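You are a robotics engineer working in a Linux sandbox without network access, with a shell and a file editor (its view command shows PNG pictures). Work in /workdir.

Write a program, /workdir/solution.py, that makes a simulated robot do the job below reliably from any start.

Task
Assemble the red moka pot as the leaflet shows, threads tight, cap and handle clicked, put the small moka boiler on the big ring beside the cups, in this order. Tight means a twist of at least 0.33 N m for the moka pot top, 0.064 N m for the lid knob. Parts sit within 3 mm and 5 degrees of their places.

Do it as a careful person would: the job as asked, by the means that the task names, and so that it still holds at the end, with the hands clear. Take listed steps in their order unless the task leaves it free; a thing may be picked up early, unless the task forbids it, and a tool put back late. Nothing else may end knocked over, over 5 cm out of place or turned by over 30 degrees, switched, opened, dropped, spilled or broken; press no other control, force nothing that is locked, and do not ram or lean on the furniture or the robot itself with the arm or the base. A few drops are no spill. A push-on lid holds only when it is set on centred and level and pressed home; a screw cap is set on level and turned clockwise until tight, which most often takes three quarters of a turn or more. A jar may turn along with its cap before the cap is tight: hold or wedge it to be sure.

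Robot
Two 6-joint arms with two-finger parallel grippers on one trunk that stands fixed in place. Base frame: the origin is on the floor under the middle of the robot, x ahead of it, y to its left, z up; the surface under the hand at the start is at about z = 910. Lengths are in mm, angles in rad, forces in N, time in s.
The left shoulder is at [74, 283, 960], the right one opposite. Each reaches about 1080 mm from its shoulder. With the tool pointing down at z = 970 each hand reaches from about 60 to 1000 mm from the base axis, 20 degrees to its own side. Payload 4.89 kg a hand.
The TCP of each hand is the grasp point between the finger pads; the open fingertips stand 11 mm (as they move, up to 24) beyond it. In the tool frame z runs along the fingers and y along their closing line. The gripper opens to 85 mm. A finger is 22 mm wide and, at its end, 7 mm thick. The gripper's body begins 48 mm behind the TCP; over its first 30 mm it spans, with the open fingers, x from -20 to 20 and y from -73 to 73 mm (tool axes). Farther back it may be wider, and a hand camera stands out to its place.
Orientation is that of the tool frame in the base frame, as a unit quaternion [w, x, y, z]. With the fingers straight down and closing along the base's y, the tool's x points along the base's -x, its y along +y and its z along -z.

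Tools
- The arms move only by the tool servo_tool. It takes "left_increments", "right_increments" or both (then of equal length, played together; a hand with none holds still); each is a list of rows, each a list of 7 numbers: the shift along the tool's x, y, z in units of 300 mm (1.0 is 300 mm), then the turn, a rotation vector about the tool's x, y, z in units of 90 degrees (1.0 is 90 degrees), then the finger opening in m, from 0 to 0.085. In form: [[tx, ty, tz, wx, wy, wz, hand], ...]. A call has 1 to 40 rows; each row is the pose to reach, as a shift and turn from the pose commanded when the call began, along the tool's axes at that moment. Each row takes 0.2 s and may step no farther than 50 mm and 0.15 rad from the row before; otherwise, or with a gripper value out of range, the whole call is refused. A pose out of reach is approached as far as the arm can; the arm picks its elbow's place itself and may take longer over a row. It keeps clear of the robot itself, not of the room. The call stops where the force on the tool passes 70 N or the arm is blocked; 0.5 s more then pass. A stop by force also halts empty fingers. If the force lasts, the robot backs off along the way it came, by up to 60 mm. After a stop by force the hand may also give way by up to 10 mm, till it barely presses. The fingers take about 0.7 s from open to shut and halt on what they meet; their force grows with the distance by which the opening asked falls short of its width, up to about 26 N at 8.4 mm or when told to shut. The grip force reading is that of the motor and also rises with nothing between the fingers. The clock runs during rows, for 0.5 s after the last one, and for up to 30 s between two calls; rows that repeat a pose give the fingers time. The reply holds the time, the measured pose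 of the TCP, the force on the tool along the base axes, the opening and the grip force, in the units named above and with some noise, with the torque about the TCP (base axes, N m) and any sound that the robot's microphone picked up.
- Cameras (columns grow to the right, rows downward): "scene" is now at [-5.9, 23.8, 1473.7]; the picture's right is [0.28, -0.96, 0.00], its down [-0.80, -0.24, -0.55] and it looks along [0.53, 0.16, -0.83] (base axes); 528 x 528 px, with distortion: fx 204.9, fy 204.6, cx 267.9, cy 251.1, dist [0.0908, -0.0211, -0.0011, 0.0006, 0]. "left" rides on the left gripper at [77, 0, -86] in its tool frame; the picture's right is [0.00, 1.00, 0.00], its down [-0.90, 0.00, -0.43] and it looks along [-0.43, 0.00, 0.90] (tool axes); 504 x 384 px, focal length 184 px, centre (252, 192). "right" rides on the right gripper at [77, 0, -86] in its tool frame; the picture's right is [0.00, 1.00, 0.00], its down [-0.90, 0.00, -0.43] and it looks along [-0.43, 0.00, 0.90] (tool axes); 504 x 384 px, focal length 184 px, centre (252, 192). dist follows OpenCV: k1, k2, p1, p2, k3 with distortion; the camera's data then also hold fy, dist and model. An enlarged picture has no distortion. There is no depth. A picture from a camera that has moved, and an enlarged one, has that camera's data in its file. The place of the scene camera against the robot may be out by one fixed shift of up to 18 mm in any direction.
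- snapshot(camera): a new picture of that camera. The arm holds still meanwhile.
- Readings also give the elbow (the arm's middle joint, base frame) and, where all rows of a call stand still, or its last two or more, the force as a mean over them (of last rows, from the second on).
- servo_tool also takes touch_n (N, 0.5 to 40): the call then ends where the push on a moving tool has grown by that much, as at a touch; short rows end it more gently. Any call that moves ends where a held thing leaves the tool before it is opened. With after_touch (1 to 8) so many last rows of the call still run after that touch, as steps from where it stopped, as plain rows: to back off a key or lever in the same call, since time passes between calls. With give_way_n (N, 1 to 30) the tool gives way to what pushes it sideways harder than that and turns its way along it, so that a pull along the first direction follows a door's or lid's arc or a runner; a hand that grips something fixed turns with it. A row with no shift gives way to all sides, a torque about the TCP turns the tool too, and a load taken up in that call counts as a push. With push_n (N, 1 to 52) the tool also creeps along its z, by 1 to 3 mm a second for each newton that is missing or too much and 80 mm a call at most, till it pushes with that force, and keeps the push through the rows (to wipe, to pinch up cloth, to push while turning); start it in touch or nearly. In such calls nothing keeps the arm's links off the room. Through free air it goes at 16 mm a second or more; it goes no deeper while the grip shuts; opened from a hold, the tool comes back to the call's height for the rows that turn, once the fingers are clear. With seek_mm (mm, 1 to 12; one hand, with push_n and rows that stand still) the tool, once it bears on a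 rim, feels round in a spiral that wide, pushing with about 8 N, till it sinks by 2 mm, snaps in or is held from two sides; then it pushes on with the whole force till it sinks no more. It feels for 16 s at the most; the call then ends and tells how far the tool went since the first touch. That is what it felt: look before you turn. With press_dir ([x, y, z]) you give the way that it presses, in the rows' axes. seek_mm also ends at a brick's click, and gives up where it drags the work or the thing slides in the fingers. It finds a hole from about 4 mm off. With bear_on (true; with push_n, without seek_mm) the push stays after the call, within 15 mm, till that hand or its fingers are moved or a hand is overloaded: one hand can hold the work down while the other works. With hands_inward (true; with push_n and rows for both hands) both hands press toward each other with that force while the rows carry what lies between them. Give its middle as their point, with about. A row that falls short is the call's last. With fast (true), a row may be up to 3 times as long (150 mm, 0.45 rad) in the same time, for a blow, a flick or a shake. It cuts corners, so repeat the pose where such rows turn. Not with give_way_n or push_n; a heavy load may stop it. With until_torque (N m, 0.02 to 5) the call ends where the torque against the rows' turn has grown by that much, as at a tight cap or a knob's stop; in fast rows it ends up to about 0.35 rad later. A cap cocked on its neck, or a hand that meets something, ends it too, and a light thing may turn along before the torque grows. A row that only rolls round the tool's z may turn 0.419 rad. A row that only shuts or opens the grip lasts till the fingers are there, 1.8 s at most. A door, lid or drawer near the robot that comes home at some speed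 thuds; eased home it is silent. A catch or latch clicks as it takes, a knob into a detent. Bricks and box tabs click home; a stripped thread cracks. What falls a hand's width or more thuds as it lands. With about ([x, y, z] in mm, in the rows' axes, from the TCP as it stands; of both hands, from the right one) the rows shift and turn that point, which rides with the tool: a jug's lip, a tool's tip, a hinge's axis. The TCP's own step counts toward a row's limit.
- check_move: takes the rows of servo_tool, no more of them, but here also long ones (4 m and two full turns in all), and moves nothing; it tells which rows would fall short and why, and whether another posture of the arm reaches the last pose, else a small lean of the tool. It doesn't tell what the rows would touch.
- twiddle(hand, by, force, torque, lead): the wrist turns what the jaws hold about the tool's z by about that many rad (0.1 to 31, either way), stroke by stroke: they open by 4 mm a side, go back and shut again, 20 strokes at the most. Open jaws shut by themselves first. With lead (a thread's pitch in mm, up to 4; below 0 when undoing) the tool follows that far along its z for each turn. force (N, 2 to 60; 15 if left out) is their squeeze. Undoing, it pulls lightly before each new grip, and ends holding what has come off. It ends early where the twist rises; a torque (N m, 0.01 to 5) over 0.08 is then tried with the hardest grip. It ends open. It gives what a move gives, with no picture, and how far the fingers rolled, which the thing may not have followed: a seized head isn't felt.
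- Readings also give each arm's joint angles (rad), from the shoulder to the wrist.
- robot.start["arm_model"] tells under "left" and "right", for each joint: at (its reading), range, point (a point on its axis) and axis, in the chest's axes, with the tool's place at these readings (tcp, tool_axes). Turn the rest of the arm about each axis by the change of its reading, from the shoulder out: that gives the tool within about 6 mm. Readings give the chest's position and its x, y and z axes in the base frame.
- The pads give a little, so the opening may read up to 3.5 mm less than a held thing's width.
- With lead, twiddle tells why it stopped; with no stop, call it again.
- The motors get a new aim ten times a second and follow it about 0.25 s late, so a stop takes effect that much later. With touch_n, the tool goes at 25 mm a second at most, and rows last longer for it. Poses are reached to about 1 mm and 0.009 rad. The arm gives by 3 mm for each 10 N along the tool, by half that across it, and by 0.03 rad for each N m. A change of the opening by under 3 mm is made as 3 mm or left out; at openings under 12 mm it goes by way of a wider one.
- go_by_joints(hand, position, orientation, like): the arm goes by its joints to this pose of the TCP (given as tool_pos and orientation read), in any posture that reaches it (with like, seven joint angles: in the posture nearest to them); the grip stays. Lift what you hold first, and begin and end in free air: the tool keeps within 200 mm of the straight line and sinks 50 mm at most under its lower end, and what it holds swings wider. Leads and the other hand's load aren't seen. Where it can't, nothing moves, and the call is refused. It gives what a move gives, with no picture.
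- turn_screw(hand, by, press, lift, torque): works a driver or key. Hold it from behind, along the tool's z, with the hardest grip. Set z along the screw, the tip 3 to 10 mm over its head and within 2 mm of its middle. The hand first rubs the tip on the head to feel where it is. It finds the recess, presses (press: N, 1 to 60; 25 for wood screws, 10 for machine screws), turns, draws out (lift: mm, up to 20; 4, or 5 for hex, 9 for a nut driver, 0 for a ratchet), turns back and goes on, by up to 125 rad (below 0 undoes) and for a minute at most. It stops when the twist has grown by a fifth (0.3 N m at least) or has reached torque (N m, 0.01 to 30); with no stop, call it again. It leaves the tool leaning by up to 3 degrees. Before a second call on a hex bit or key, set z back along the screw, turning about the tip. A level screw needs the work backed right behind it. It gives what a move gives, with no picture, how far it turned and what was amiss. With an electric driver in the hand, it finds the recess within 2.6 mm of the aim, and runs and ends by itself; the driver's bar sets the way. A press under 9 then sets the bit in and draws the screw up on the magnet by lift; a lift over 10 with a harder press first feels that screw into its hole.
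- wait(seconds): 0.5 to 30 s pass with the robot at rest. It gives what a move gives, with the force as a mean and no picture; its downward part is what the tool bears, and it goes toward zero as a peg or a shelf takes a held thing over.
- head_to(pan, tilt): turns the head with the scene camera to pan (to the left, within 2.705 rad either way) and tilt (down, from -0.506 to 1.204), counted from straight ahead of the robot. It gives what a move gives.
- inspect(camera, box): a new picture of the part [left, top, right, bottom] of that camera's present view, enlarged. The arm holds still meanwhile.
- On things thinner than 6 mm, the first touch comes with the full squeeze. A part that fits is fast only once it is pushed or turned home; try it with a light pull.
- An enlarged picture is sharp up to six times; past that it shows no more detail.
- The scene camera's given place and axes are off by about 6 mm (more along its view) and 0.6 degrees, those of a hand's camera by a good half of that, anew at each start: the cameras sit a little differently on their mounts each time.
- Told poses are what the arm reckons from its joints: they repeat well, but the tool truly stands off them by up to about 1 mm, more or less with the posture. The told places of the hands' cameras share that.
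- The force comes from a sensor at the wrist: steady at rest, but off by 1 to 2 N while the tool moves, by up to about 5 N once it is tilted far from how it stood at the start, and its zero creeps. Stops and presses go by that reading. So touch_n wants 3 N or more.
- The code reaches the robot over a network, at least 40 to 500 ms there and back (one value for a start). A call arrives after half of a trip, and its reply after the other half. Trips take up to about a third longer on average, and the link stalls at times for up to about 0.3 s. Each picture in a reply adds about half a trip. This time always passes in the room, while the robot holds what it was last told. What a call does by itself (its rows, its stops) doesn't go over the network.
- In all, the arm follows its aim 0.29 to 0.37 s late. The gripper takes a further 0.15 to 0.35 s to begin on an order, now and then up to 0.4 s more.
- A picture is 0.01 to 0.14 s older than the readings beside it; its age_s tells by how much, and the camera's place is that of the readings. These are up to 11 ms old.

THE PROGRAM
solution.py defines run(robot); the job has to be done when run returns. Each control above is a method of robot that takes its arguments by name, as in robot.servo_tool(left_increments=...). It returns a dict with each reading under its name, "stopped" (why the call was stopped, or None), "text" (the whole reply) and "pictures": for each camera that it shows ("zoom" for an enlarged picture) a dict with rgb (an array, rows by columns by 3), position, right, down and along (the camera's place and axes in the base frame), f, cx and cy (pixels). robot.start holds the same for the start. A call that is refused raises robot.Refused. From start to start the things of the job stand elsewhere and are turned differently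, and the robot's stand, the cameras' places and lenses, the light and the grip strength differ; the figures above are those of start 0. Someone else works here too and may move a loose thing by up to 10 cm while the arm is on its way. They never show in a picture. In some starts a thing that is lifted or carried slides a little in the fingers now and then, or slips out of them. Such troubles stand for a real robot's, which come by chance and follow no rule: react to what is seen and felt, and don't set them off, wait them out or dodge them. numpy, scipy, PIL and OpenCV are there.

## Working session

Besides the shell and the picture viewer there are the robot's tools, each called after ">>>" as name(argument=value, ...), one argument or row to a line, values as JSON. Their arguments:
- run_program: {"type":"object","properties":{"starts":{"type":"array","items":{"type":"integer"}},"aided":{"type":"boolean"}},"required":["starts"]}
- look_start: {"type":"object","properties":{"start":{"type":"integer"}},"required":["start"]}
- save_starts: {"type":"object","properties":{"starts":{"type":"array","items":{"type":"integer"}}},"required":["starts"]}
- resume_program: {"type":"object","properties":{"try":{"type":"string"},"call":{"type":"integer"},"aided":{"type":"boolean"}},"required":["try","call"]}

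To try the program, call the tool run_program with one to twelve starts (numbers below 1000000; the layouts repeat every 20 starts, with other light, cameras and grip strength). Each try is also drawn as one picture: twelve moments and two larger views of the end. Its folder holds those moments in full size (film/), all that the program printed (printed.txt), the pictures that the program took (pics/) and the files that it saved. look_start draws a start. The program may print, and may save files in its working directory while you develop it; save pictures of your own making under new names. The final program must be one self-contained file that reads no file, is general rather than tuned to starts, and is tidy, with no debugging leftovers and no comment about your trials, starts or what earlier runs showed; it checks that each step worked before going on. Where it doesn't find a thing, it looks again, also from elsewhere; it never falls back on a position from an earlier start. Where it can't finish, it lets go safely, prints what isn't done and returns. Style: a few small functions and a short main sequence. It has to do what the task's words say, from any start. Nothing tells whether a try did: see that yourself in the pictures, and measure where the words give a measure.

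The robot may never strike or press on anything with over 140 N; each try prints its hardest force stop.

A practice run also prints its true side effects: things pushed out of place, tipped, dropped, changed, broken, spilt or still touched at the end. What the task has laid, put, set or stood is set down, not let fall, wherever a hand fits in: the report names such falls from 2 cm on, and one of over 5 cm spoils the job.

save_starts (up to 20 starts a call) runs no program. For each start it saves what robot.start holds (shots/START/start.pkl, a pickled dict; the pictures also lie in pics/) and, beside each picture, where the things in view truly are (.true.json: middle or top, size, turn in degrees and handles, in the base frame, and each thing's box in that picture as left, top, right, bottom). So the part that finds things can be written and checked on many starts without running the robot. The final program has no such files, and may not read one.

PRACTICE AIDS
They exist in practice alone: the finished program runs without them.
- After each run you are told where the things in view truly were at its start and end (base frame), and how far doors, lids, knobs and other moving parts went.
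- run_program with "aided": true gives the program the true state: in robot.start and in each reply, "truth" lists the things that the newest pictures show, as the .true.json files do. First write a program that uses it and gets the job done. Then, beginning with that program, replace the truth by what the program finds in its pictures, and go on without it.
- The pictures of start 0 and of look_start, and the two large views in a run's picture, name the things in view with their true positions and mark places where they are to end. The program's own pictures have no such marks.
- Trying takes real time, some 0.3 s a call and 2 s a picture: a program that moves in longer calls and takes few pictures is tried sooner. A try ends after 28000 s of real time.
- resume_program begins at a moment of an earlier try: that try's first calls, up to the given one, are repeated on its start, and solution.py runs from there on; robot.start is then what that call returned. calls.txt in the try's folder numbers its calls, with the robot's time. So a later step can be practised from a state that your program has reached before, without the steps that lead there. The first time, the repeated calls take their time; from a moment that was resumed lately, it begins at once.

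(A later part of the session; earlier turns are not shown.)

```bash
cd /workdir && ls && wc -l fin/*.py && cat fin/f_arm.py
```

```text
cal.pkl
cal1.py
cal2.py
cal3.py
col1.py
det1.py
det2.py
dev_collect.py
dev_common.py
dev_log.py
dev_slip.py
dev_state.py
dev_x1.py
devlib.py
ds.py
ed.py
fin
fin_031
fin_037
fin_038
fin_040
fin_042
fin_047
fin_050
fin_051
fit1.py
fit2.py
fl1.py
mk.sh
mk2.sh
mont.py
o1.txt
o2.txt
off.py
ortho.py
pics
prof.py
prof2.py
rs.sh
runs
rz.py
shots
solution.py
src
start0
t_abs.py
t_body.py
t_body2.py
t_body3.py
t_c.py
t_cl.py
t_close.py
t_col.py
t_col2.py
t_cov.py
t_cup.py
t_det.py
t_edge.py
t_f.py
t_ho.py
t_hob.py
t_last.py
t_leaf.py
t_loc.py
t_lost.py
t_map.py
t_off.py
t_plan.py
t_plan2.py
t_prof.py
t_ring.py
t_s.py
t_tall.py
t_v.py
t_vp.py
t_yaw.py
t_yaw2.py
tr.sh
trace.txt
truths.py
   90 fin/a_geometry.py
  109 fin/b_shapes.py
  289 fin/c_vision.py
  136 fin/d_parts.py
   91 fin/e_scene.py
  326 fin/f_arm.py
  151 fin/g_search.py
  482 fin/h_job.py
 1674 total


# ---------------------------------------------------------------- the arms

CAMERA = Pose([77, 0, -86], turn(Y * -0.443) @ np.c_[Y, -X, Z])
FOCAL, IMAGE = 184.4, np.array([504, 384])
WIDE_BOX = [110, 0, 394, 216]   # the part of a hand camera's view that the fingers leave free
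WRIST = 242     # behind the TCP
ROLL_LIMIT = 2.98
PAN_LIMIT = -0.92   # farther outward, the shoulder's housing swings out to the counter's edge
HOVER = 50


def hand_points(opening):
    """Points on the outside of the gripper and its camera, in the tool frame."""
    end, half = finger_reach(max(0, opening - 12)), opening / 2
    finger = np.array([(11, half, end), (11, half + 7, end), (11, half + 13.5, end - 7), (14, half + 18, end - 37),
                       (20, 63 + opening / 8.5, -48), (20, 0, -48)])
    finger = np.concatenate([np.linspace(a, b, 4) for a, b in zip(finger, finger[1:])])
    return np.concatenate([*(finger * (x, y, 1) for x in (-1, 0, 1) for y in (-1, 1)),
                           list(itertools.product((-58, 45, 75, 107), (-25, 0, 25), (-76, -120))),
                           *(55 * circle(8) - Z * z for z in (110, 200))])


class Arm:
    def __init__(self, robot, side, scene):
        self.robot, self.side, self.scene = robot, side, scene
        self.mirror = np.array([1, 1 if side == "right" else -1, 1])
        self.base = np.array([60, -420, 960]) * self.mirror
        self.home = Pose((520, -640, 1300) if side == "right" else (420, 560, 1300), DOWN)
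        self.other_shoulder = np.array([170, 293]) * self.mirror[:2]
        self.mount, self.white = np.zeros(6), 0.0
        self.load = None    # the part in the hand, and its pose in the tool frame
        self.free_force = 0.0
        self.read(robot.start)
        self.aim, self.asked = self.tool, min(85, self.opening)     # what the arm was last told

    def read(self, reply):
        w, x, y, z = reply[self.side + "_orientation"]
        self.tool = Pose(reply[self.side + "_tool_pos"], Rotation.from_quat([x, y, z, w]).as_matrix())
        self.force, self.torque = (np.array(reply[f"{self.side}_ft_{name}"]) for name in ("force", "torque"))
        self.opening = reply[self.side + "_opening"]

    def call(self, control, **arguments):
        try:
            reply = control(**arguments)
        except self.robot.Refused as refusal:
            raise Trouble(str(refusal)) from None
        self.scene.snapped |= bool(re.search("heard:.*(snap|click)", reply["text"]))
        return reply

    def held(self):
        return self.tool @ self.load[1]

    def empty(self):
        """Whether the fingers have closed as far as they were told to."""
        return self.opening < self.asked + 0.7

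    def holds_bar(self):
        """Whether the hand has the handle by its bar, not by its socket."""
        return self.load[0] is HANDLE and abs(self.load[1].R[1, 0]) > 0.7

    # ---- reach and room

    def posture(self, tool):
        """Last joint's angle, which falls while tightening, and points along the arm; None if out of reach."""
        z, x = tool.axis * self.mirror, tool.R[:, 0] * self.mirror
        wrist = (tool.p - self.base) * self.mirror - WRIST * z
        if length(wrist[:2]) < 220:
            return None
        pan = math.atan2(wrist[1], wrist[0]) - math.asin(134 / length(wrist[:2]))
        ahead, aside = turn(Z * pan).T[:2]
        link = unit(np.cross(z, aside))
        end = wrist - 100 * link - 134 * aside
        if pan < PAN_LIMIT or not 200 < length(end) < 806:
            return None
        bend = math.acos((length(end) ** 2 + 425 ** 2 - 392 ** 2) / (2 * 425 * length(end)))
        elbow = 425 * turn(aside * -bend) @ unit(end)
        points = np.concatenate([np.linspace(elbow, end, 7), [wrist - 100 * link, wrist]])
        roll = math.atan2(-x @ np.cross(z, link), -x @ link) * -self.mirror[1]
        return roll, points * self.mirror + self.base

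    def reaches(self, tool):
        posture = self.posture(tool)
        return bool(posture) and abs(posture[0]) < ROLL_LIMIT and length(tool.p[:2] - self.other_shoulder) > 260

    def within_reach(self, tool):
        """The pose, or the nearest one at its height that the arm reaches."""
        outward = (tool.p - self.base) * (1, 1, 0)
        for shift in range(0, 300, 10):
            moved = tool + shift * (unit(unit(outward) + X) if length(outward) < 550 else -unit(outward))
            if self.posture(moved):
                return moved
        raise Trouble(f"the {self.side} arm cannot reach {tool.p.round()}")

    def body(self, tool, opening):
        """Points on the hand and on the underside of the arm."""
        links = self.posture(self.within_reach(tool))[1]
        flanks = (links[:, None] + 55 * circle(6) - 45 * Z).reshape(-1, 3)
        return np.r_[tool(hand_points(opening)), links - 55 * Z, flanks]

    def laden(self, tool):
        """The same, with what the hand holds."""
        load = (tool @ self.load[1])(self.load[0].shape.corners) if self.load else np.zeros((0, 3))
        return np.r_[self.body(tool, self.asked), load]

    def choose(self, options, opening, without=()):
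        """Of options (penalty, tool pose, ...), the one in reach that leaves the hand most room, with its cost."""
        tight, wide = self.scene.heights(without), self.scene.heights(without, 12)

        def cost(penalty, tool):
            points = self.body(tool, opening)
            return (penalty + 3 * max(0, self.scene.overlap(tight, points) + 1) + 2 * self.scene.crowding(points)
                    + 0.2 * np.clip(self.scene.overlap(wide, points), 0, 15)
                    + 0.1 * length(turn_vector(self.tool.R.T @ tool.R)))

        return min(((cost(penalty, tool), tool, *rest) for penalty, tool, *rest in options
                    if self.reaches(tool) and self.reaches(tool.back(HOVER))),
                   key=lambda option: option[0], default=(math.inf, None, None))

    # ---- moves

    def play(self, poses, **options):
        """One call through the poses; tells whether a touch or a torque that options ask for ended it."""
        rows = [[*(step.p / 300), *(turn_vector(step.R) / (math.pi / 2)), self.asked / 1000]
                for step in (self.aim.inverse() @ pose for pose in poses)]
        reply = self.call(self.robot.servo_tool, **{self.side + "_increments": rows}, **options)
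        self.read(reply)
        self.reckon(poses[-1])
        stopped = reply["stopped"]
        if stopped and "left the tool" in stopped:
            if not self.load:
                return False
            raise self.dropped() if self.empty() else Trouble("the thing is loose in the fingers")
        if stopped and not options:
            raise Trouble(stopped)
        return bool(stopped)

    def reckon(self, goal):
        """Rows count from the commanded pose; the tool stands within about 1 mm of it unless it was held up."""
        off = goal.inverse() @ self.tool
        shift, twist = (np.where(abs(error) > limit, error, error * gain)
                        for error, limit, gain in ((off.p, 1.6, 0.3), (turn_vector(off.R), 0.02, 0.1)))
        self.aim = goal @ Pose(shift, turn(twist))

    def unload(self):
        """Books what the hand held as lying where it is now."""
        thing = self.load[0]
        self.scene.things[thing], self.load = self.held(), None
        return thing

    def dropped(self):
        self.scene.lose(self.unload())
        return Trouble("the thing has slipped out of the fingers")

    def path(self, start, goal, step):
        """Poses along a straight line, turning the way round that the last joint allows."""
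        vector = turn_vector(start.R.T @ goal.R)

        def at(t, spin=0.0):
            return Pose(start.p + (goal.p - start.p) * t, start.R @ turn(vector * t) @ turn(Z * spin * t))

        rolls = np.unwrap([posture[0] for t in np.linspace(0, 1, 12) if (posture := self.posture(at(t)))] or [0])
        spin = math.copysign(math.tau, rolls[-1]) if abs(rolls[-1]) > math.pi else 0.0
        angle = length(vector + spin * Z) + (length(vector[:2]) / 2 if spin else 0)
        count = max(1, math.ceil(length(goal.p - start.p) / step), math.ceil(angle / 0.14))
        return [at((k + 1) / count, spin) for k in range(count)]

    def follow(self, stations, step=48, **options):
        poses = [pose for start, goal in zip([self.aim, *stations], stations) for pose in self.path(start, goal, step)]
        poses += [] if options else stations[-1:]
        return any(self.play(poses[k:k + 30], **options) for k in range(0, len(poses), 30))

    def move(self, goal, step=45, **options):
        return self.follow([goal], step, **options)

    def settle(self, goal, step=20):
        """Goes to goal as closely as the joints allow, but does not push on against something in the way."""
        free = self.force
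        for _ in range(4):
            self.move(goal, step)
            if length(self.force - free) > 12:
                raise Trouble(f"the {self.side} hand meets something")
            if length(self.tool.p - goal.p) < 1 and length(turn_vector(self.tool.R.T @ goal.R)) < 0.012:
                return
        if length(self.tool.p - goal.p) > 2.5:
            raise Trouble(f"the {self.side} arm does not get to {goal.p.round()}")

    def feel(self, way, touch=4, slow=8):
        """Goes straight by way, creeping for the last slow mm, unless it touches something; tells if it did."""
        end, self.free_force = self.aim + way, self.force[2]
        if length(way) > slow + 2 and self.move(end + unit(way) * -slow, 5, touch_n=touch):
            return True
        return self.move(end, 2, touch_n=touch)

    def roll(self, angle, count, **options):
        """Turns clockwise on the spot, in count steps."""
        self.play([self.aim @ Pose(R=turn(Z * angle * (k + 1) / count)) for k in range(count)], **options)

    def ease(self):
        """Takes the push off what the hand bears on."""
        for _ in range(4):
            if (push := self.force[2] - self.free_force) > 4:
                self.move(self.aim + Z * 0.35 * push, 5)

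    def grip(self, opening):
        self.asked = min(85, max(0, opening))
        self.play([self.aim])

    def close_on(self, tool, width, squeeze, approach):
        """Comes in along the fingers from approach mm back, and grips."""
        self.settle(tool.back(approach))
        if self.feel(tool.p - self.aim.p):
            if length(tool.p - self.tool.p) > 3:
                raise Trouble("the fingers land on something")
            self.move(self.aim.back(1.5))
        self.grip(width - squeeze)
        if not -7 < self.opening - width < 4:
            self.grip(width + 12)
            raise Trouble("the fingers do not close on the thing as they should")

    def release(self, opening):
        """Lets go of what stands on something, and draws the fingers out."""
        self.ease()
        pose, thing = self.held(), self.unload()
        self.grip(opening)
        depth = ((self.tool(Z * finger_reach(self.opening)) - pose(thing.shape.corners)) @ self.tool.axis).max()
        self.move(self.aim.back(max(depth, 0) + 15), 15)

    def put_down(self):
        """Lowers the held thing onto what is just below it, and lets go."""
        thing = self.load[0]
        if not self.feel(Z * -45, slow=45):
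            raise Trouble(f"the {thing.name} finds no ground")
        self.release(thing.width + 10)

    def withdraw(self):
        """Backs out of whatever the hand was at."""
        if self.tool.p[2] < 1130:
            self.move(self.within_reach(self.aim + Z * 2 * self.load[0].lift if self.load else self.aim.back(45)), 15)

    def upright(self):
        """The tool's orientation, pointing straight down."""
        return swing(self.aim.axis, -Z) @ self.aim.R

    def route(self, goal, bow, heights):
        """The cost and the stations of a way to goal that is bowed sideways and rises over what stands there."""
        line, aside = [self.aim, *self.path(self.aim, goal, 35)], bow * np.cross(Z, unit(goal.p - self.aim.p))
        steps = np.arange(len(line))
        poses = [self.within_reach(pose + aside * math.sin(math.pi * k / steps[-1])) for k, pose in enumerate(line)]
        needs = np.array([self.scene.overlap(heights, self.laden(pose)) for pose in poses])
        rises = (needs - 28 * (abs(steps[:, None] - steps) - 1).clip(0)).max(1).clip(0)
        cost = rises.sum() + abs(bow) + 15 * self.scene.cluttered([pose.p for pose in poses]).sum()
        return cost, [self.within_reach(pose + Z * rise) for pose, rise in zip(poses, rises)]

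    def travel(self, goal, opening=None):
        """Goes to goal, clear of everything that stands on the way; with a load, round it rather than over it."""
        heights = self.scene.ceiling(bool(self.load))
        bows = (0, 50, -50, 90, -90) if self.load and length((goal.p - self.aim.p)[:2]) > 150 else (0,)
        first, *stations = min((self.route(goal, bow, heights) for bow in bows), key=lambda route: route[0])[1]
        if length(first.p - self.aim.p) > 3:
            self.move(first)
        self.asked = self.asked if opening is None else min(85, opening)
        stations += [stations[-1], goal] if length(stations[-1].p - goal.p) > 0.1 else []
        self.follow(stations, 20 if self.load else 48)

    def ferry(self, goal, height):
        """Carries a tall load slowly and so low that it would land upright; puts it down if it bumps or sags."""
        loaded = self.force[2]
        for station in self.route(goal, 0, self.scene.heights(margin=18) + height)[1]:
            if self.move(station, 5, touch_n=5) or self.force[2] > loaded + 3:
                self.put_down()
                raise Trouble("the load has touched something on the way")

    def parked(self):
        return length(self.tool.p - self.home.p) < 10

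    def park(self):
        if not self.parked():
            self.travel(self.home)

    # ---- looks

    def picture(self, box):
        return self.call(self.robot.inspect, camera=self.side, box=[float(edge) for edge in box])["pictures"]["zoom"]

    def view(self, picture):
        return View(picture, self.mount, self.white, (self.tool, self.opening))

    def look(self, point, size):
        """An enlarged view, size mm high, round point."""
        x, y, depth = (self.tool @ CAMERA).inverse()(point)
        half = np.clip(size * FOCAL / depth / IMAGE[1], 1 / 6, 0.9) * IMAGE / 2
        centre = np.clip(IMAGE / 2 + FOCAL * np.array([x, y]) / depth, half, IMAGE - half)
        return self.view(self.picture([*(centre - half), *(centre + half)]))

    def sightlines(self, point, R):
        """Free poses with orientation R from which the camera sees point, each with its ray and a cost."""
        heights, others = self.scene.ceiling(), self.scene.heights(self.scene.things_at(point), 0)
        for x, y in itertools.product((-0.12, -0.45, 0.2), (-0.45, 0, 0.45)):
            ray = R @ unit((x, y, 1))
            hidden = np.clip(self.scene.overlap(others, point - np.outer(range(25, 150, 5), ray)) / 5 + 1, 0, 3)
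            for far in range(190, 390, 25):
                tool = Pose(point - ray * far - R @ CAMERA.p, R)
                if self.reaches(tool) and self.scene.overlap(heights, self.laden(tool)) < 0:
                    yield ray, far * (1 + hidden + abs(x + 0.12) * (2.5 if self.load else 1)), tool
                    break

    def viewpoints(self, point, R=DOWN):
        """Two poses that see point from well apart, if there are any; the tool leans outward from R if need be."""
        outward, lines = unit((point - self.base) * (1, 1, 0)), []
        for lean in 0, 0.3, 0.6:
            if len(lines) < 3:
                lines += self.sightlines(point, swing(-Z, lean * outward - Z) @ R)
        pair = max(itertools.combinations(lines, 2), default=(),
                   key=lambda pair: length(pair[0][0] - pair[1][0]) / (pair[0][1] + pair[1][1]))
        return sorted((tool for *_, tool in pair), key=lambda tool: length(tool.p - self.tool.p))

    def look_twice(self, point, size, R=DOWN):
        views = []
        for tool in self.viewpoints(point, R):
            self.travel(tool)
            views.append(self.look(point, size))
        if not views:
            raise Trouble(f"the {self.side} arm cannot look at {point.round()}")
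        return views
```

```bash
cd /workdir && cat fin/h_job.py
```

```text
# ---------------------------------------------------------------- the job

ATTEMPTS = 14
LEANS = np.arange(-15, 16) * 0.175


def tool_at(pose, hold, width):
    """The tool's pose for a hold on a thing that lies at pose."""
    return (pose @ hold).back(finger_reach(width))


class Job:
    def __init__(self, robot):
        self.scene = Scene()
        self.things = self.scene.things
        self.arms = self.left, self.right = [Arm(robot, side, self.scene) for side in ("left", "right")]
        self.built, self.pot, self.ring = [BOILER], BOILER, None
        self.attempt, self.random, self.zero = 0, np.random.default_rng(0), 0.0

    def other(self, arm):
        return self.right if arm is self.left else self.left

    def holder(self):
        return next((arm for arm in self.arms if arm.load), None)

    def arm_for(self, point):
        """The arm that is at work, unless point is well on the other one's side; the other arm gets out of the way."""
        arm = self.holder() or min(self.arms, key=lambda arm: length((point - arm.base)[:2]) + 150 * arm.parked())
        self.other(arm).park()
        return arm

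    def persist(self, step, *args):
        """Repeats a step until it has worked, whatever kept it from working before."""
        for self.attempt in range(ATTEMPTS):
            try:
                for arm in sorted(self.arms, key=lambda arm: bool(arm.load)) if self.attempt else ():
                    arm.withdraw()
                return step(*args)
            except Exception as trouble:
                problem = str(trouble)
                print(f"Trouble: {problem}")
        raise Trouble(problem)

    # ---- looking

    def look_over(self, calibrating=False):
        """Wide views of the whole counter from both hands."""
        views = []
        for arm in self.right, self.left:
            self.other(arm).park()
            pictures, shift = [], self.random.uniform(-30, 30, 3) * (1, 1, 0) * min(self.attempt, 1)
            for *place, tilt, yaw in SURVEY[arm.side]:
                arm.travel(arm.within_reach(Pose(place + shift, pointing(X * tilt - Z, yaw))))
                pictures.append(arm.picture(WIDE_BOX))
            if calibrating:
                arm.mount, arm.white = calibrate(pictures), counter_colour(pictures)
            views += [View(picture, arm.mount, arm.white) for picture in pictures]
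        return views

    def look_round(self, place):
        """Wide views of the counter round a place."""
        arm, views = self.arm_for(place), []
        for shift in circle(4) * 70:
            tool = arm.within_reach(Pose(shift + (place[0] + 30, place[1], COUNTER + 240), DOWN))
            arm.travel(arm.within_reach(tool + Z * max(0, self.scene.overlap(self.scene.ceiling(), arm.laden(tool)))))
            views.append(View(arm.picture(WIDE_BOX), arm.mount, arm.white))
        return views

    def survey(self):
        """Maps the counter and finds the leaflet, the parts, the cups and the ring."""
        for arm in self.arms:
            arm.move(arm.aim + Z * max(0, 1280 - arm.tool.p[2]))
        views = self.look_over(calibrating=True)
        self.scene.map_surfaces(views)
        self.things[LEAFLET] = find_leaflet(views)
        find(self.scene, [*PARTS, *CUPS], views)
        self.ring = find_ring(views, [self.things[cup] for cup in CUPS if cup in self.things])
        self.scene.fence_off(self.ring.p)
        for part in PARTS:
            if part not in self.things:
                self.see_on_counter(part, views, AREA)

    def see_on_counter(self, thing, views, area):
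        """Looks closely at the places where wide views may show the thing; books it and tells if it is there."""
        fits = []
        for pose in candidates(self.scene, thing, views, area, by_colour=self.attempt % 3 < 2)[:4 + self.attempt]:
            middle = pose(thing.shape.middle)
            if best(fits)[1] < CLEAR and (arm := self.arm_for(middle)).viewpoints(middle):
                close = arm.look_twice(middle, thing.shape.size + 50)
                pose, score = fit_among(thing, close, pose, thing.tilts(True), [fit_thing(thing, close, pose)])
                fits.append((pose, score * self.scene.vacant(thing, pose)))
        return self.book(thing, *best(fits), SURE if self.attempt < 4 else SEEN)

    def see_on_pot(self, part, askew=False, R=DOWN):
        """Looks for the part in its seat, or also askew on the pot; books it and tells if it is there."""
        seat = self.seat(part)
        views = self.arm_for(seat.p).look_twice(seat(part.shape.middle * (1, 1, 0) + Z * 0.8 * part.shape.height),
                                                part.shape.size + (70 if askew else 35), R)
        return self.book(part, *fit_on_pot(part, self.built, views, seat, askew), SURE if askew else SEEN)

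    def book(self, thing, pose, score, least):
        if seen := score > least * thing.clarity:
            self.things[thing] = pose
        elif thing in self.things:
            self.scene.lose(thing)
        return seen

    def look_for(self, thing):
        """Searches for a lost thing: on the pot, round its last place, then everywhere."""
        place = self.scene.last_seen.get(thing)
        if place is not None:
            if thing is not self.pot and length((place - self.place_of(self.pot).p)[:2]) < 120:
                if self.see_on_pot(thing, askew=True):
                    return True
                self.see_pot(self.arm_for(place), self.things[self.pot](Z * max(50, thing.entered - 5)))
            area = [(max(low, middle - 160), middle + 160) for middle, (low, _) in zip(place, AREA)]
            if self.see_on_counter(thing, self.look_round(place), area):
                return True
        return self.see_on_counter(thing, self.look_over(), AREA)

    def place_of(self, thing):
        if thing not in self.things and not self.look_for(thing):
            raise Trouble(f"the {thing.name} is not to be seen")
        return self.things[thing]

    def locate(self, thing, views, fitter=fit_anyhow):
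        """Books the thing where close views show it, if the newest of them still does."""
        pose, score = fitter(thing, views, self.things[thing])
        newest = Outline(thing.shape, views[-1:], pose).score(np.zeros((1, 3)), 0.5)[0]
        if not self.book(thing, pose, min(score, newest + 0.06), SEEN):
            raise Trouble(f"the {thing.name} is not where it was seen")
        return pose

    def see_pot(self, arm, point, size=110):
        self.other(arm).park()
        views = arm.look_twice(point, size, arm.upright() if arm.load else DOWN)
        self.locate(self.pot, views)
        return views

    def check_hold(self, arm):
        """Measures how the held thing lies in the hand; the handle shows too little while held by its bar."""
        thing, pose, score = arm.load[0], arm.held(), 0
        if not arm.holds_bar():
            pose, score = fit_in_hand(thing, arm.look(pose(thing.shape.middle), thing.shape.size + 24), pose, arm.tool)
        if score > SEEN * thing.clarity:
            arm.load = thing, arm.tool.inverse() @ pose
        elif arm.empty():
            raise arm.dropped()

    def hover(self, arm, pose, height):
        """Carries the held thing to height above pose; gives the tool's pose that brings it to pose."""
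        thing, inside = arm.load
        if thing is self.pot:
            arm.ferry(pose @ inside.inverse() + Z * (height + 2), thing.lift + 4 * self.attempt)
        else:
            arm.travel(pose @ inside.inverse() + Z * (height + 5))
        self.check_hold(arm)
        if length(turn_vector(inside.R.T @ arm.load[1].R)) > 0.15:
            raise Trouble(f"the {thing.name} has turned in the fingers")
        tool = pose @ arm.load[1].inverse()
        arm.settle(tool + Z * height)
        return tool

    # ---- taking and setting down

    def grasps(self, thing, arm, goal):
        """Options (penalty, tool pose, hold) for taking the thing, at best so that it can go straight to goal."""
        others, middle = self.scene.heights([thing], 0), self.things[thing](thing.shape.middle)
        for hold, lean in itertools.product(thing.holds, LEANS):
            hold = hold @ Pose(R=turn(Y * lean)) @ Pose(Z * min(2.5, 5 * abs(lean)))
            tool = tool_at(self.things[thing], hold, thing.width)
            if tool.axis[2] < -0.6 and (slant := abs(tool.R[2, 1])) < 0.7:
                direct = abs(lean) <= thing.lean and (goal is None or any(
                    arm.reaches(tool_at(goal @ spin, hold, thing.width) + Z * 40) for spin in SPINS[::2]))
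                hidden = self.scene.overlap(others, np.linspace(middle, tool.back(HOVER)(CAMERA.p), 30)[3:]) > 0
                penalty = 10 * abs(lean) + 40 * (not direct) + 200 * max(0, slant - 0.4) + 8 * hidden
                yield penalty + self.attempt * self.random.random(), tool, hold

    def plan(self, thing, goal, arms):
        """The arm, the tool's pose and the hold for taking the thing; the first of arms is preferred."""
        self.place_of(thing)
        plans = [(*arm.choose(self.grasps(thing, arm, goal), min(85, thing.width + 12), [thing]), arm) for arm in arms]
        _, tool, hold, arm = min(plans, key=lambda plan: plan[0] - 6 * (plan[3] is arms[0]))
        if tool is None:
            self.scene.lose(thing)
            raise Trouble(f"the {thing.name} is out of reach")
        return arm, tool, hold

    def take(self, thing, goal, arm, R):
        """Looks at the thing with the tool turned to R, and picks it up."""
        self.other(arm).park()
        arm.asked, size = min(85, thing.width + 12), 1.25 * thing.shape.size + 20
        views = arm.look_twice(self.things[thing](thing.shape.middle), size, R)
        pose = self.locate(thing, views)
        _, tool, hold = self.plan(thing, goal, [arm])
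        arm.travel(tool.back(HOVER))
        pose = self.locate(thing, views + [arm.look(pose(thing.shape.middle), size)], fit_thing)
        tool = tool_at(pose, hold, thing.width)
        lift = self.scene.overlap(self.scene.heights([thing], 0), tool(hand_points(thing.width))) + 0.7
        arm.close_on(tool + Z * lift * (0 < lift < 8), thing.width, thing.squeeze, HOVER - 8)
        inside = arm.tool.inverse() @ self.things.pop(thing)
        arm.load = thing, inside + Y * -inside(hold.p)[1]
        arm.move(arm.aim + Z * thing.lift, 5)
        self.check_hold(arm)
        if self.scene.overlap(self.scene.heights(), arm.held()(thing.shape.corners)) > 30:
            arm.move(arm.aim.back(70), 10)  # out from under what overhangs it, the way the hand came in

    def set_down(self, arm, place):
        """Puts what the arm holds down at place, as nearly the usual way up as the hand can."""
        (thing, inside), options = arm.load, []
        for spin, tilt, most in itertools.product(SPINS, {thing.rests[0], -thing.rests[0]}, (0.4, 0.6, 0.8, 1.0)):
            tool = spin @ Pose(R=turn(X * tilt)) @ inside.inverse()
            rest = max(0, math.pi - tool.tilt - most)
            tool = Pose(place, turn(unit(np.cross(tool.axis, -Z)) * rest)) @ tool
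            options.append((25 * rest, tool + Z * (place[2] - (tool @ inside)(thing.shape.corners)[:, 2].min()), spin))
        tool = arm.choose(options, arm.asked)[1]
        if tool is None:
            raise Trouble(f"{place.round()} is out of reach")
        self.hover(arm, tool @ inside, thing.lift)
        arm.put_down()

    def set_aside(self, arm):
        """Puts what the arm holds down on a free spot, where it may tip into another pose."""
        thing = arm.load[0]
        self.set_down(arm, self.scene.free_spot(arm.held().p * (1, 0.8, 1)))
        self.scene.lose(thing)

    # ---- assembling

    def seat(self, part):
        return self.place_of(self.pot).upright() @ part.seat

    def seated(self, part, slack):
        """Whether the part is booked at its seat, or at most slack above it."""
        off = self.place_of(part).p - self.seat(part).p
        return self.things[part].tilt < 0.06 and length(off[:2]) < 8 and off[2] < slack

    def sits(self, part, slack):
        """Whether the part is seen in its seat; in doubt, it is looked at from another side too."""
        return any(self.see_on_pot(part, R=pointing(yaw=yaw)) and self.seated(part, slack)
                   for yaw in (0, (-1) ** self.attempt))

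    def measure_seat(self, part, arm):
        """The part's seat as the arm sees it, from the part that is to take it."""
        views = self.see_pot(arm, self.place_of(self.pot)(part.seat.p * (0.5, 0.5, 0) + Z * max(50, part.entered - 5)))
        host = fit(among(part.host, self.built), views, self.seat(part.host), (1, 1, 0, 0, 0, 0.03 * part.host.keyed),
                   blur=1)[0]
        return host @ part.host.seat.inverse() @ part.seat

    def put_in(self, arm, part, seat):
        """Lowers the held part into its seat, feeling round for it if it lands on a rim, and lets go."""
        self.other(arm).park()
        tools = [(seat @ spin @ arm.load[1].inverse(), spin) for spin in (SPINS[:1] if part is HANDLE else SPINS)]
        _, tool, spin = arm.choose([(length(turn_vector(DOWN @ tool.R)), tool, spin) for tool, spin in tools
                                    if math.pi - tool.tilt < part.lean + 0.15], arm.asked, [self.pot])
        if tool is None:
            self.set_aside(arm)
            raise Trouble(f"the {part.name} has to be taken anew")
        entry = part.entered - part.seat.p[2]
        clear = max(entry + 25, 72 - part.seat.p[2])
        tool = self.hover(arm, seat @ spin, clear)
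        self.scene.snapped = False
        past_rim = seat.R[:, 0] * 3 * (part is HANDLE)
        if arm.feel(past_rim + Z * (entry + 9 - clear), slow=0):
            raise Trouble(f"the {part.name} lands on something")
        for nudge in NUDGES:
            arm.settle(tool + nudge + Z * (entry + 9), 8)
            if not arm.feel(Z * -(entry + 13), slow=40) or arm.held().p[2] - seat.p[2] < part.loose - 3.3:
                raise Trouble(f"the {part.name} does not meet its seat")
            if arm.held().p[2] - seat.p[2] < entry:
                return arm.release(arm.opening + 7)
            arm.move(arm.aim + Z * 6)
        raise Trouble(f"the {part.name} does not go in")

    def offer(self, giver, taker):
        """Holds the handle out beside the pot and gives the hold by which the taker can bring it to its seat."""
        R, inside, options = pointing((Y - Z) * giver.mirror, math.pi / 2 * giver.mirror[1]), giver.load[1], []
        holds = [hold for hold in SOCKET_HOLDS if taker.reaches(tool_at(self.seat(HANDLE), hold, SOCKET_WIDTH))]
        for place in self.place_of(self.pot).p + 140 * (Z + circle(12)):
            tool = Pose(place, R) @ Pose(-inside.p)
            cost, _, hold = taker.choose([(k, tool_at(tool @ inside, hold, SOCKET_WIDTH), hold)
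                                          for k, hold in enumerate(holds)], SOCKET_WIDTH + 14)
            options.append((cost + 5 * self.scene.cluttered(place) + 0.02 * length(tool.p - giver.tool.p), tool, hold))
        _, tool, hold = giver.choose(options, giver.asked)
        if hold is None:
            self.set_aside(giver)
            raise Trouble("the handle cannot be handed over")
        giver.travel(tool)
        self.check_hold(giver)
        return hold

    def hand_over(self, giver):
        """The handle lies flat: one hand offers it, and the other takes it by its socket."""
        taker = self.other(giver)
        taker.park()
        hold, offered, views = self.offer(giver, taker), giver.held(), []
        tool = tool_at(offered, hold, SOCKET_WIDTH)
        taker.travel(tool.back(130), SOCKET_WIDTH + 14)
        for shift, size in ((-50, -30, -70), 110), ((-10, 40, -70), 110), ((0, 0, -35), 85):
            taker.settle(tool @ Pose(shift), 45)
            views.append(taker.look(offered((10, 0, -5)), size))
        pose, score = fit_offered(views, offered, giver.tool)
        if score > FAINT:
            giver.load = HANDLE, giver.tool.inverse() @ pose
        if score <= FAINT or length(turn_vector(offered.R.T @ pose.R)) > 0.3:
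            taker.move(tool.back(130))
            taker.park()
            self.set_aside(giver)
            raise Trouble("the handle has turned in the fingers")
        taker.close_on(tool_at(pose, hold, SOCKET_WIDTH), SOCKET_WIDTH, SOCKET_WIDTH, 22)
        inside = taker.tool.inverse() @ pose
        giver.load, taker.load = None, (HANDLE, inside + Y * -inside(hold.p)[1])
        giver.grip(HANDLE.width + 12)
        giver.move(giver.aim.back(90), 20)
        giver.park()
        self.check_hold(taker)

    def bring(self, part):
        """Looks at the part's seat, picks the part up and puts it in."""
        seat = None
        if not self.holder():
            goal, arms = (None, self.arms[::-1]) if part is HANDLE else (self.seat(part), self.arms)
            arm, tool, _ = self.plan(part, goal, arms)
            if length((self.things[part].p - self.seat(BOILER).p)[:2]) > 45:
                seat = self.measure_seat(part, self.other(arm) if part is HANDLE else arm)
            self.take(part, goal, arm, tool.R)
        if self.holder().holds_bar():
            self.hand_over(self.holder())
        self.put_in(self.holder(), part, seat or self.measure_seat(part, self.holder()))

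    def click(self, arm, part):
        """Presses on the part with the closed fingers, harder and harder until it snaps."""
        tool = Pose(self.things[part].upright()(PRESS_POINTS[part]), arm.upright()).back(finger_reach(0))
        arm.travel(tool.back(25), 0)
        arm.settle(tool.back(8))
        if not arm.feel(Z * -14, slow=14):
            raise Trouble(f"the {part.name} is not there to be pressed")
        for push in 16, 22, 28, 34, 40:
            arm.play([arm.aim] * 4, push_n=push)
            if self.scene.snapped:
                break
        arm.ease()
        arm.move(arm.aim + Z * 30)

    def regrip(self, arm, part):
        """Takes the seated part from straight above, with the last joint wound back as far as it goes."""
        holds = across(62) if part is TOP else part.holds
        tools = [tool_at(self.things[part].upright(), hold, part.width) for hold in holds]
        tool = max(filter(arm.reaches, tools), key=lambda tool: arm.posture(tool)[0], default=None)
        if tool is None:
            raise Trouble(f"the {part.name} is out of reach")
        arm.travel(Pose(tool.back(32).p, arm.upright()), part.width + 10)
        angle = arm.posture(arm.aim)[0] - arm.posture(tool)[0]
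        arm.roll(angle, int(abs(angle) / 0.4) + 1)
        arm.settle(tool.back(26))
        self.zero = arm.torque[2]
        if arm.feel(Z * -26):
            raise Trouble(f"the fingers land on the {part.name}")
        if part is TOP:
            arm.grip(72)
            arm.feel(Z * -45, 5, slow=15)
        arm.grip(part.width - part.squeeze - 4)
        if not -5 < arm.opening - part.width < 8:
            arm.grip(part.width + 10)
            raise Trouble(f"the fingers do not close on the {part.name}")
        arm.load = part, arm.tool.inverse() @ self.things.pop(part).upright()

    def screw(self, arm, part, push, stroke, tight, strokes):
        """Turns the part, pressed down so that the rest holds still, until the twist twice comes to tight."""
        firm = 0
        for _ in range(strokes):
            if arm.load and arm.posture(arm.tool)[0] < stroke - ROLL_LIMIT:
                arm.release(part.width + 10)
            if not arm.load:
                self.regrip(arm, part)
            arm.roll(stroke, 5, push_n=push)
            firm = firm + 1 if arm.torque[2] - self.zero > tight else 0
            if firm == 2:
                return True
        return False

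    def face_robot(self, arm):
        """Turns the pot, held by its top, so that the post faces the robot."""
        arm.ease()
        post = arm.held().R[:, 0]
        angles = math.pi - math.atan2(post[1], post[0]) + np.array([0, 0.2, -0.2])
        tools = [Pose(arm.aim.p, turn(Z * angle) @ arm.aim.R) for angle in angles]
        arm.move(next(filter(arm.reaches, tools), arm.aim))

    def tighten(self, arm, part):
        try:
            if part is KNOB:
                return self.screw(arm, part, 10, 0.7, 0.08, 40)
            self.screw(arm, part, 8, 0.7, 0.11, 17)
            tight = self.screw(arm, part, 46, 0.1, 0.42, 8) or self.screw(arm, part, 52, 0.1, 0.4, 8)
            self.face_robot(arm)
            return tight
        finally:
            if arm.load:
                self.things[self.pot] += (arm.held().p - self.seat(part).p) * (1, 1, 0)
                arm.release(part.width + 10)

    def fasten(self, part):
        """Clicks or screws a seated part home."""
        arm, slack = self.arm_for(self.things[part].p), 1.6
        if part in PRESS_POINTS:
            self.click(arm, part)
            slack = 3 if self.scene.snapped else 0.5
        elif not self.tighten(arm, part):
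            raise Trouble(f"the {part.name} does not get tight")
        if not self.sits(part, slack):
            raise Trouble(f"the {part.name} is not home")

    def install(self, part):
        """One step of the leaflet."""
        if self.holder() or not self.seated(part, part.loose + 1.6):
            self.bring(part)
        if not self.sits(part, part.loose + 1.6):
            raise Trouble(f"the {part.name} does not sit right")
        if part.loose:
            self.fasten(part)
        pose = self.things.pop(part)
        self.rebuild([*self.built[:-1], COVER] if part is KNOB else [*self.built, part],
                     pose @ part.seat.inverse() if part is TOP else self.things[self.pot])

    def rebuild(self, parts, pose):
        """Books the pot as made of these parts."""
        del self.things[self.pot]
        self.built, self.pot = parts, assembly(parts)
        self.things[self.pot] = pose

    def measure_ring(self, arm):
        self.other(arm).park()
        if arm.viewpoints(self.ring.p):
            ring, score = fit(RING, arm.look_twice(self.ring.p, 260), self.ring, (2, 2, 0.5, 0, 0, 0))
            self.ring = ring if score > SURE else self.ring

    def carry(self):
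        """Stands the pot in the middle of the ring; if that shifts the lid, both are done again in their order."""
        if COVER not in self.built:
            self.install(COVER)
        if not self.holder():
            arm, tool, _ = self.plan(self.pot, self.ring, self.arms[::-1])
            self.measure_ring(arm)
            self.take(self.pot, self.ring, arm, tool.R)
        arm = self.holder()
        self.set_down(arm, self.ring.p)
        self.see_pot(arm, self.things[self.pot](Z * 110), 150)
        pose = self.things[self.pot]
        if length((pose(LID.seat.p) - self.ring.p)[:2]) > 2.5 or pose.tilt > 0.05:
            raise Trouble("the pot is not in the middle of the ring")
        self.rebuild(self.built[:-1], Pose(self.ring.p, pose.upright().R))
        self.things[COVER] = self.seat(COVER)
        if not self.sits(COVER, 3):
            raise Trouble("the lid has shifted")

    def clear_hands(self):
        """Sets down whatever is still held and moves both hands away."""
        if self.holder():
            self.set_aside(self.holder())
        for arm in sorted(self.arms, key=lambda arm: -arm.tool.p[2]):
            arm.park()


def run(robot):
    job = Job(robot)
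    steps = [("finding the parts", job.survey),
             *((f"fitting the {part.name}", job.install, part) for part in PARTS[1:]),
             ("standing the pot on the ring", job.carry)]
    try:
        while steps:
            job.persist(*steps[0][1:])
            del steps[0]
        print("The moka pot is assembled and stands on the ring.")
    except Trouble:
        print("Not done:", ", ".join(step[0] for step in steps))
    try:
        job.persist(job.clear_hands)
    except Trouble:
        print("Not done: clearing the hands")
```

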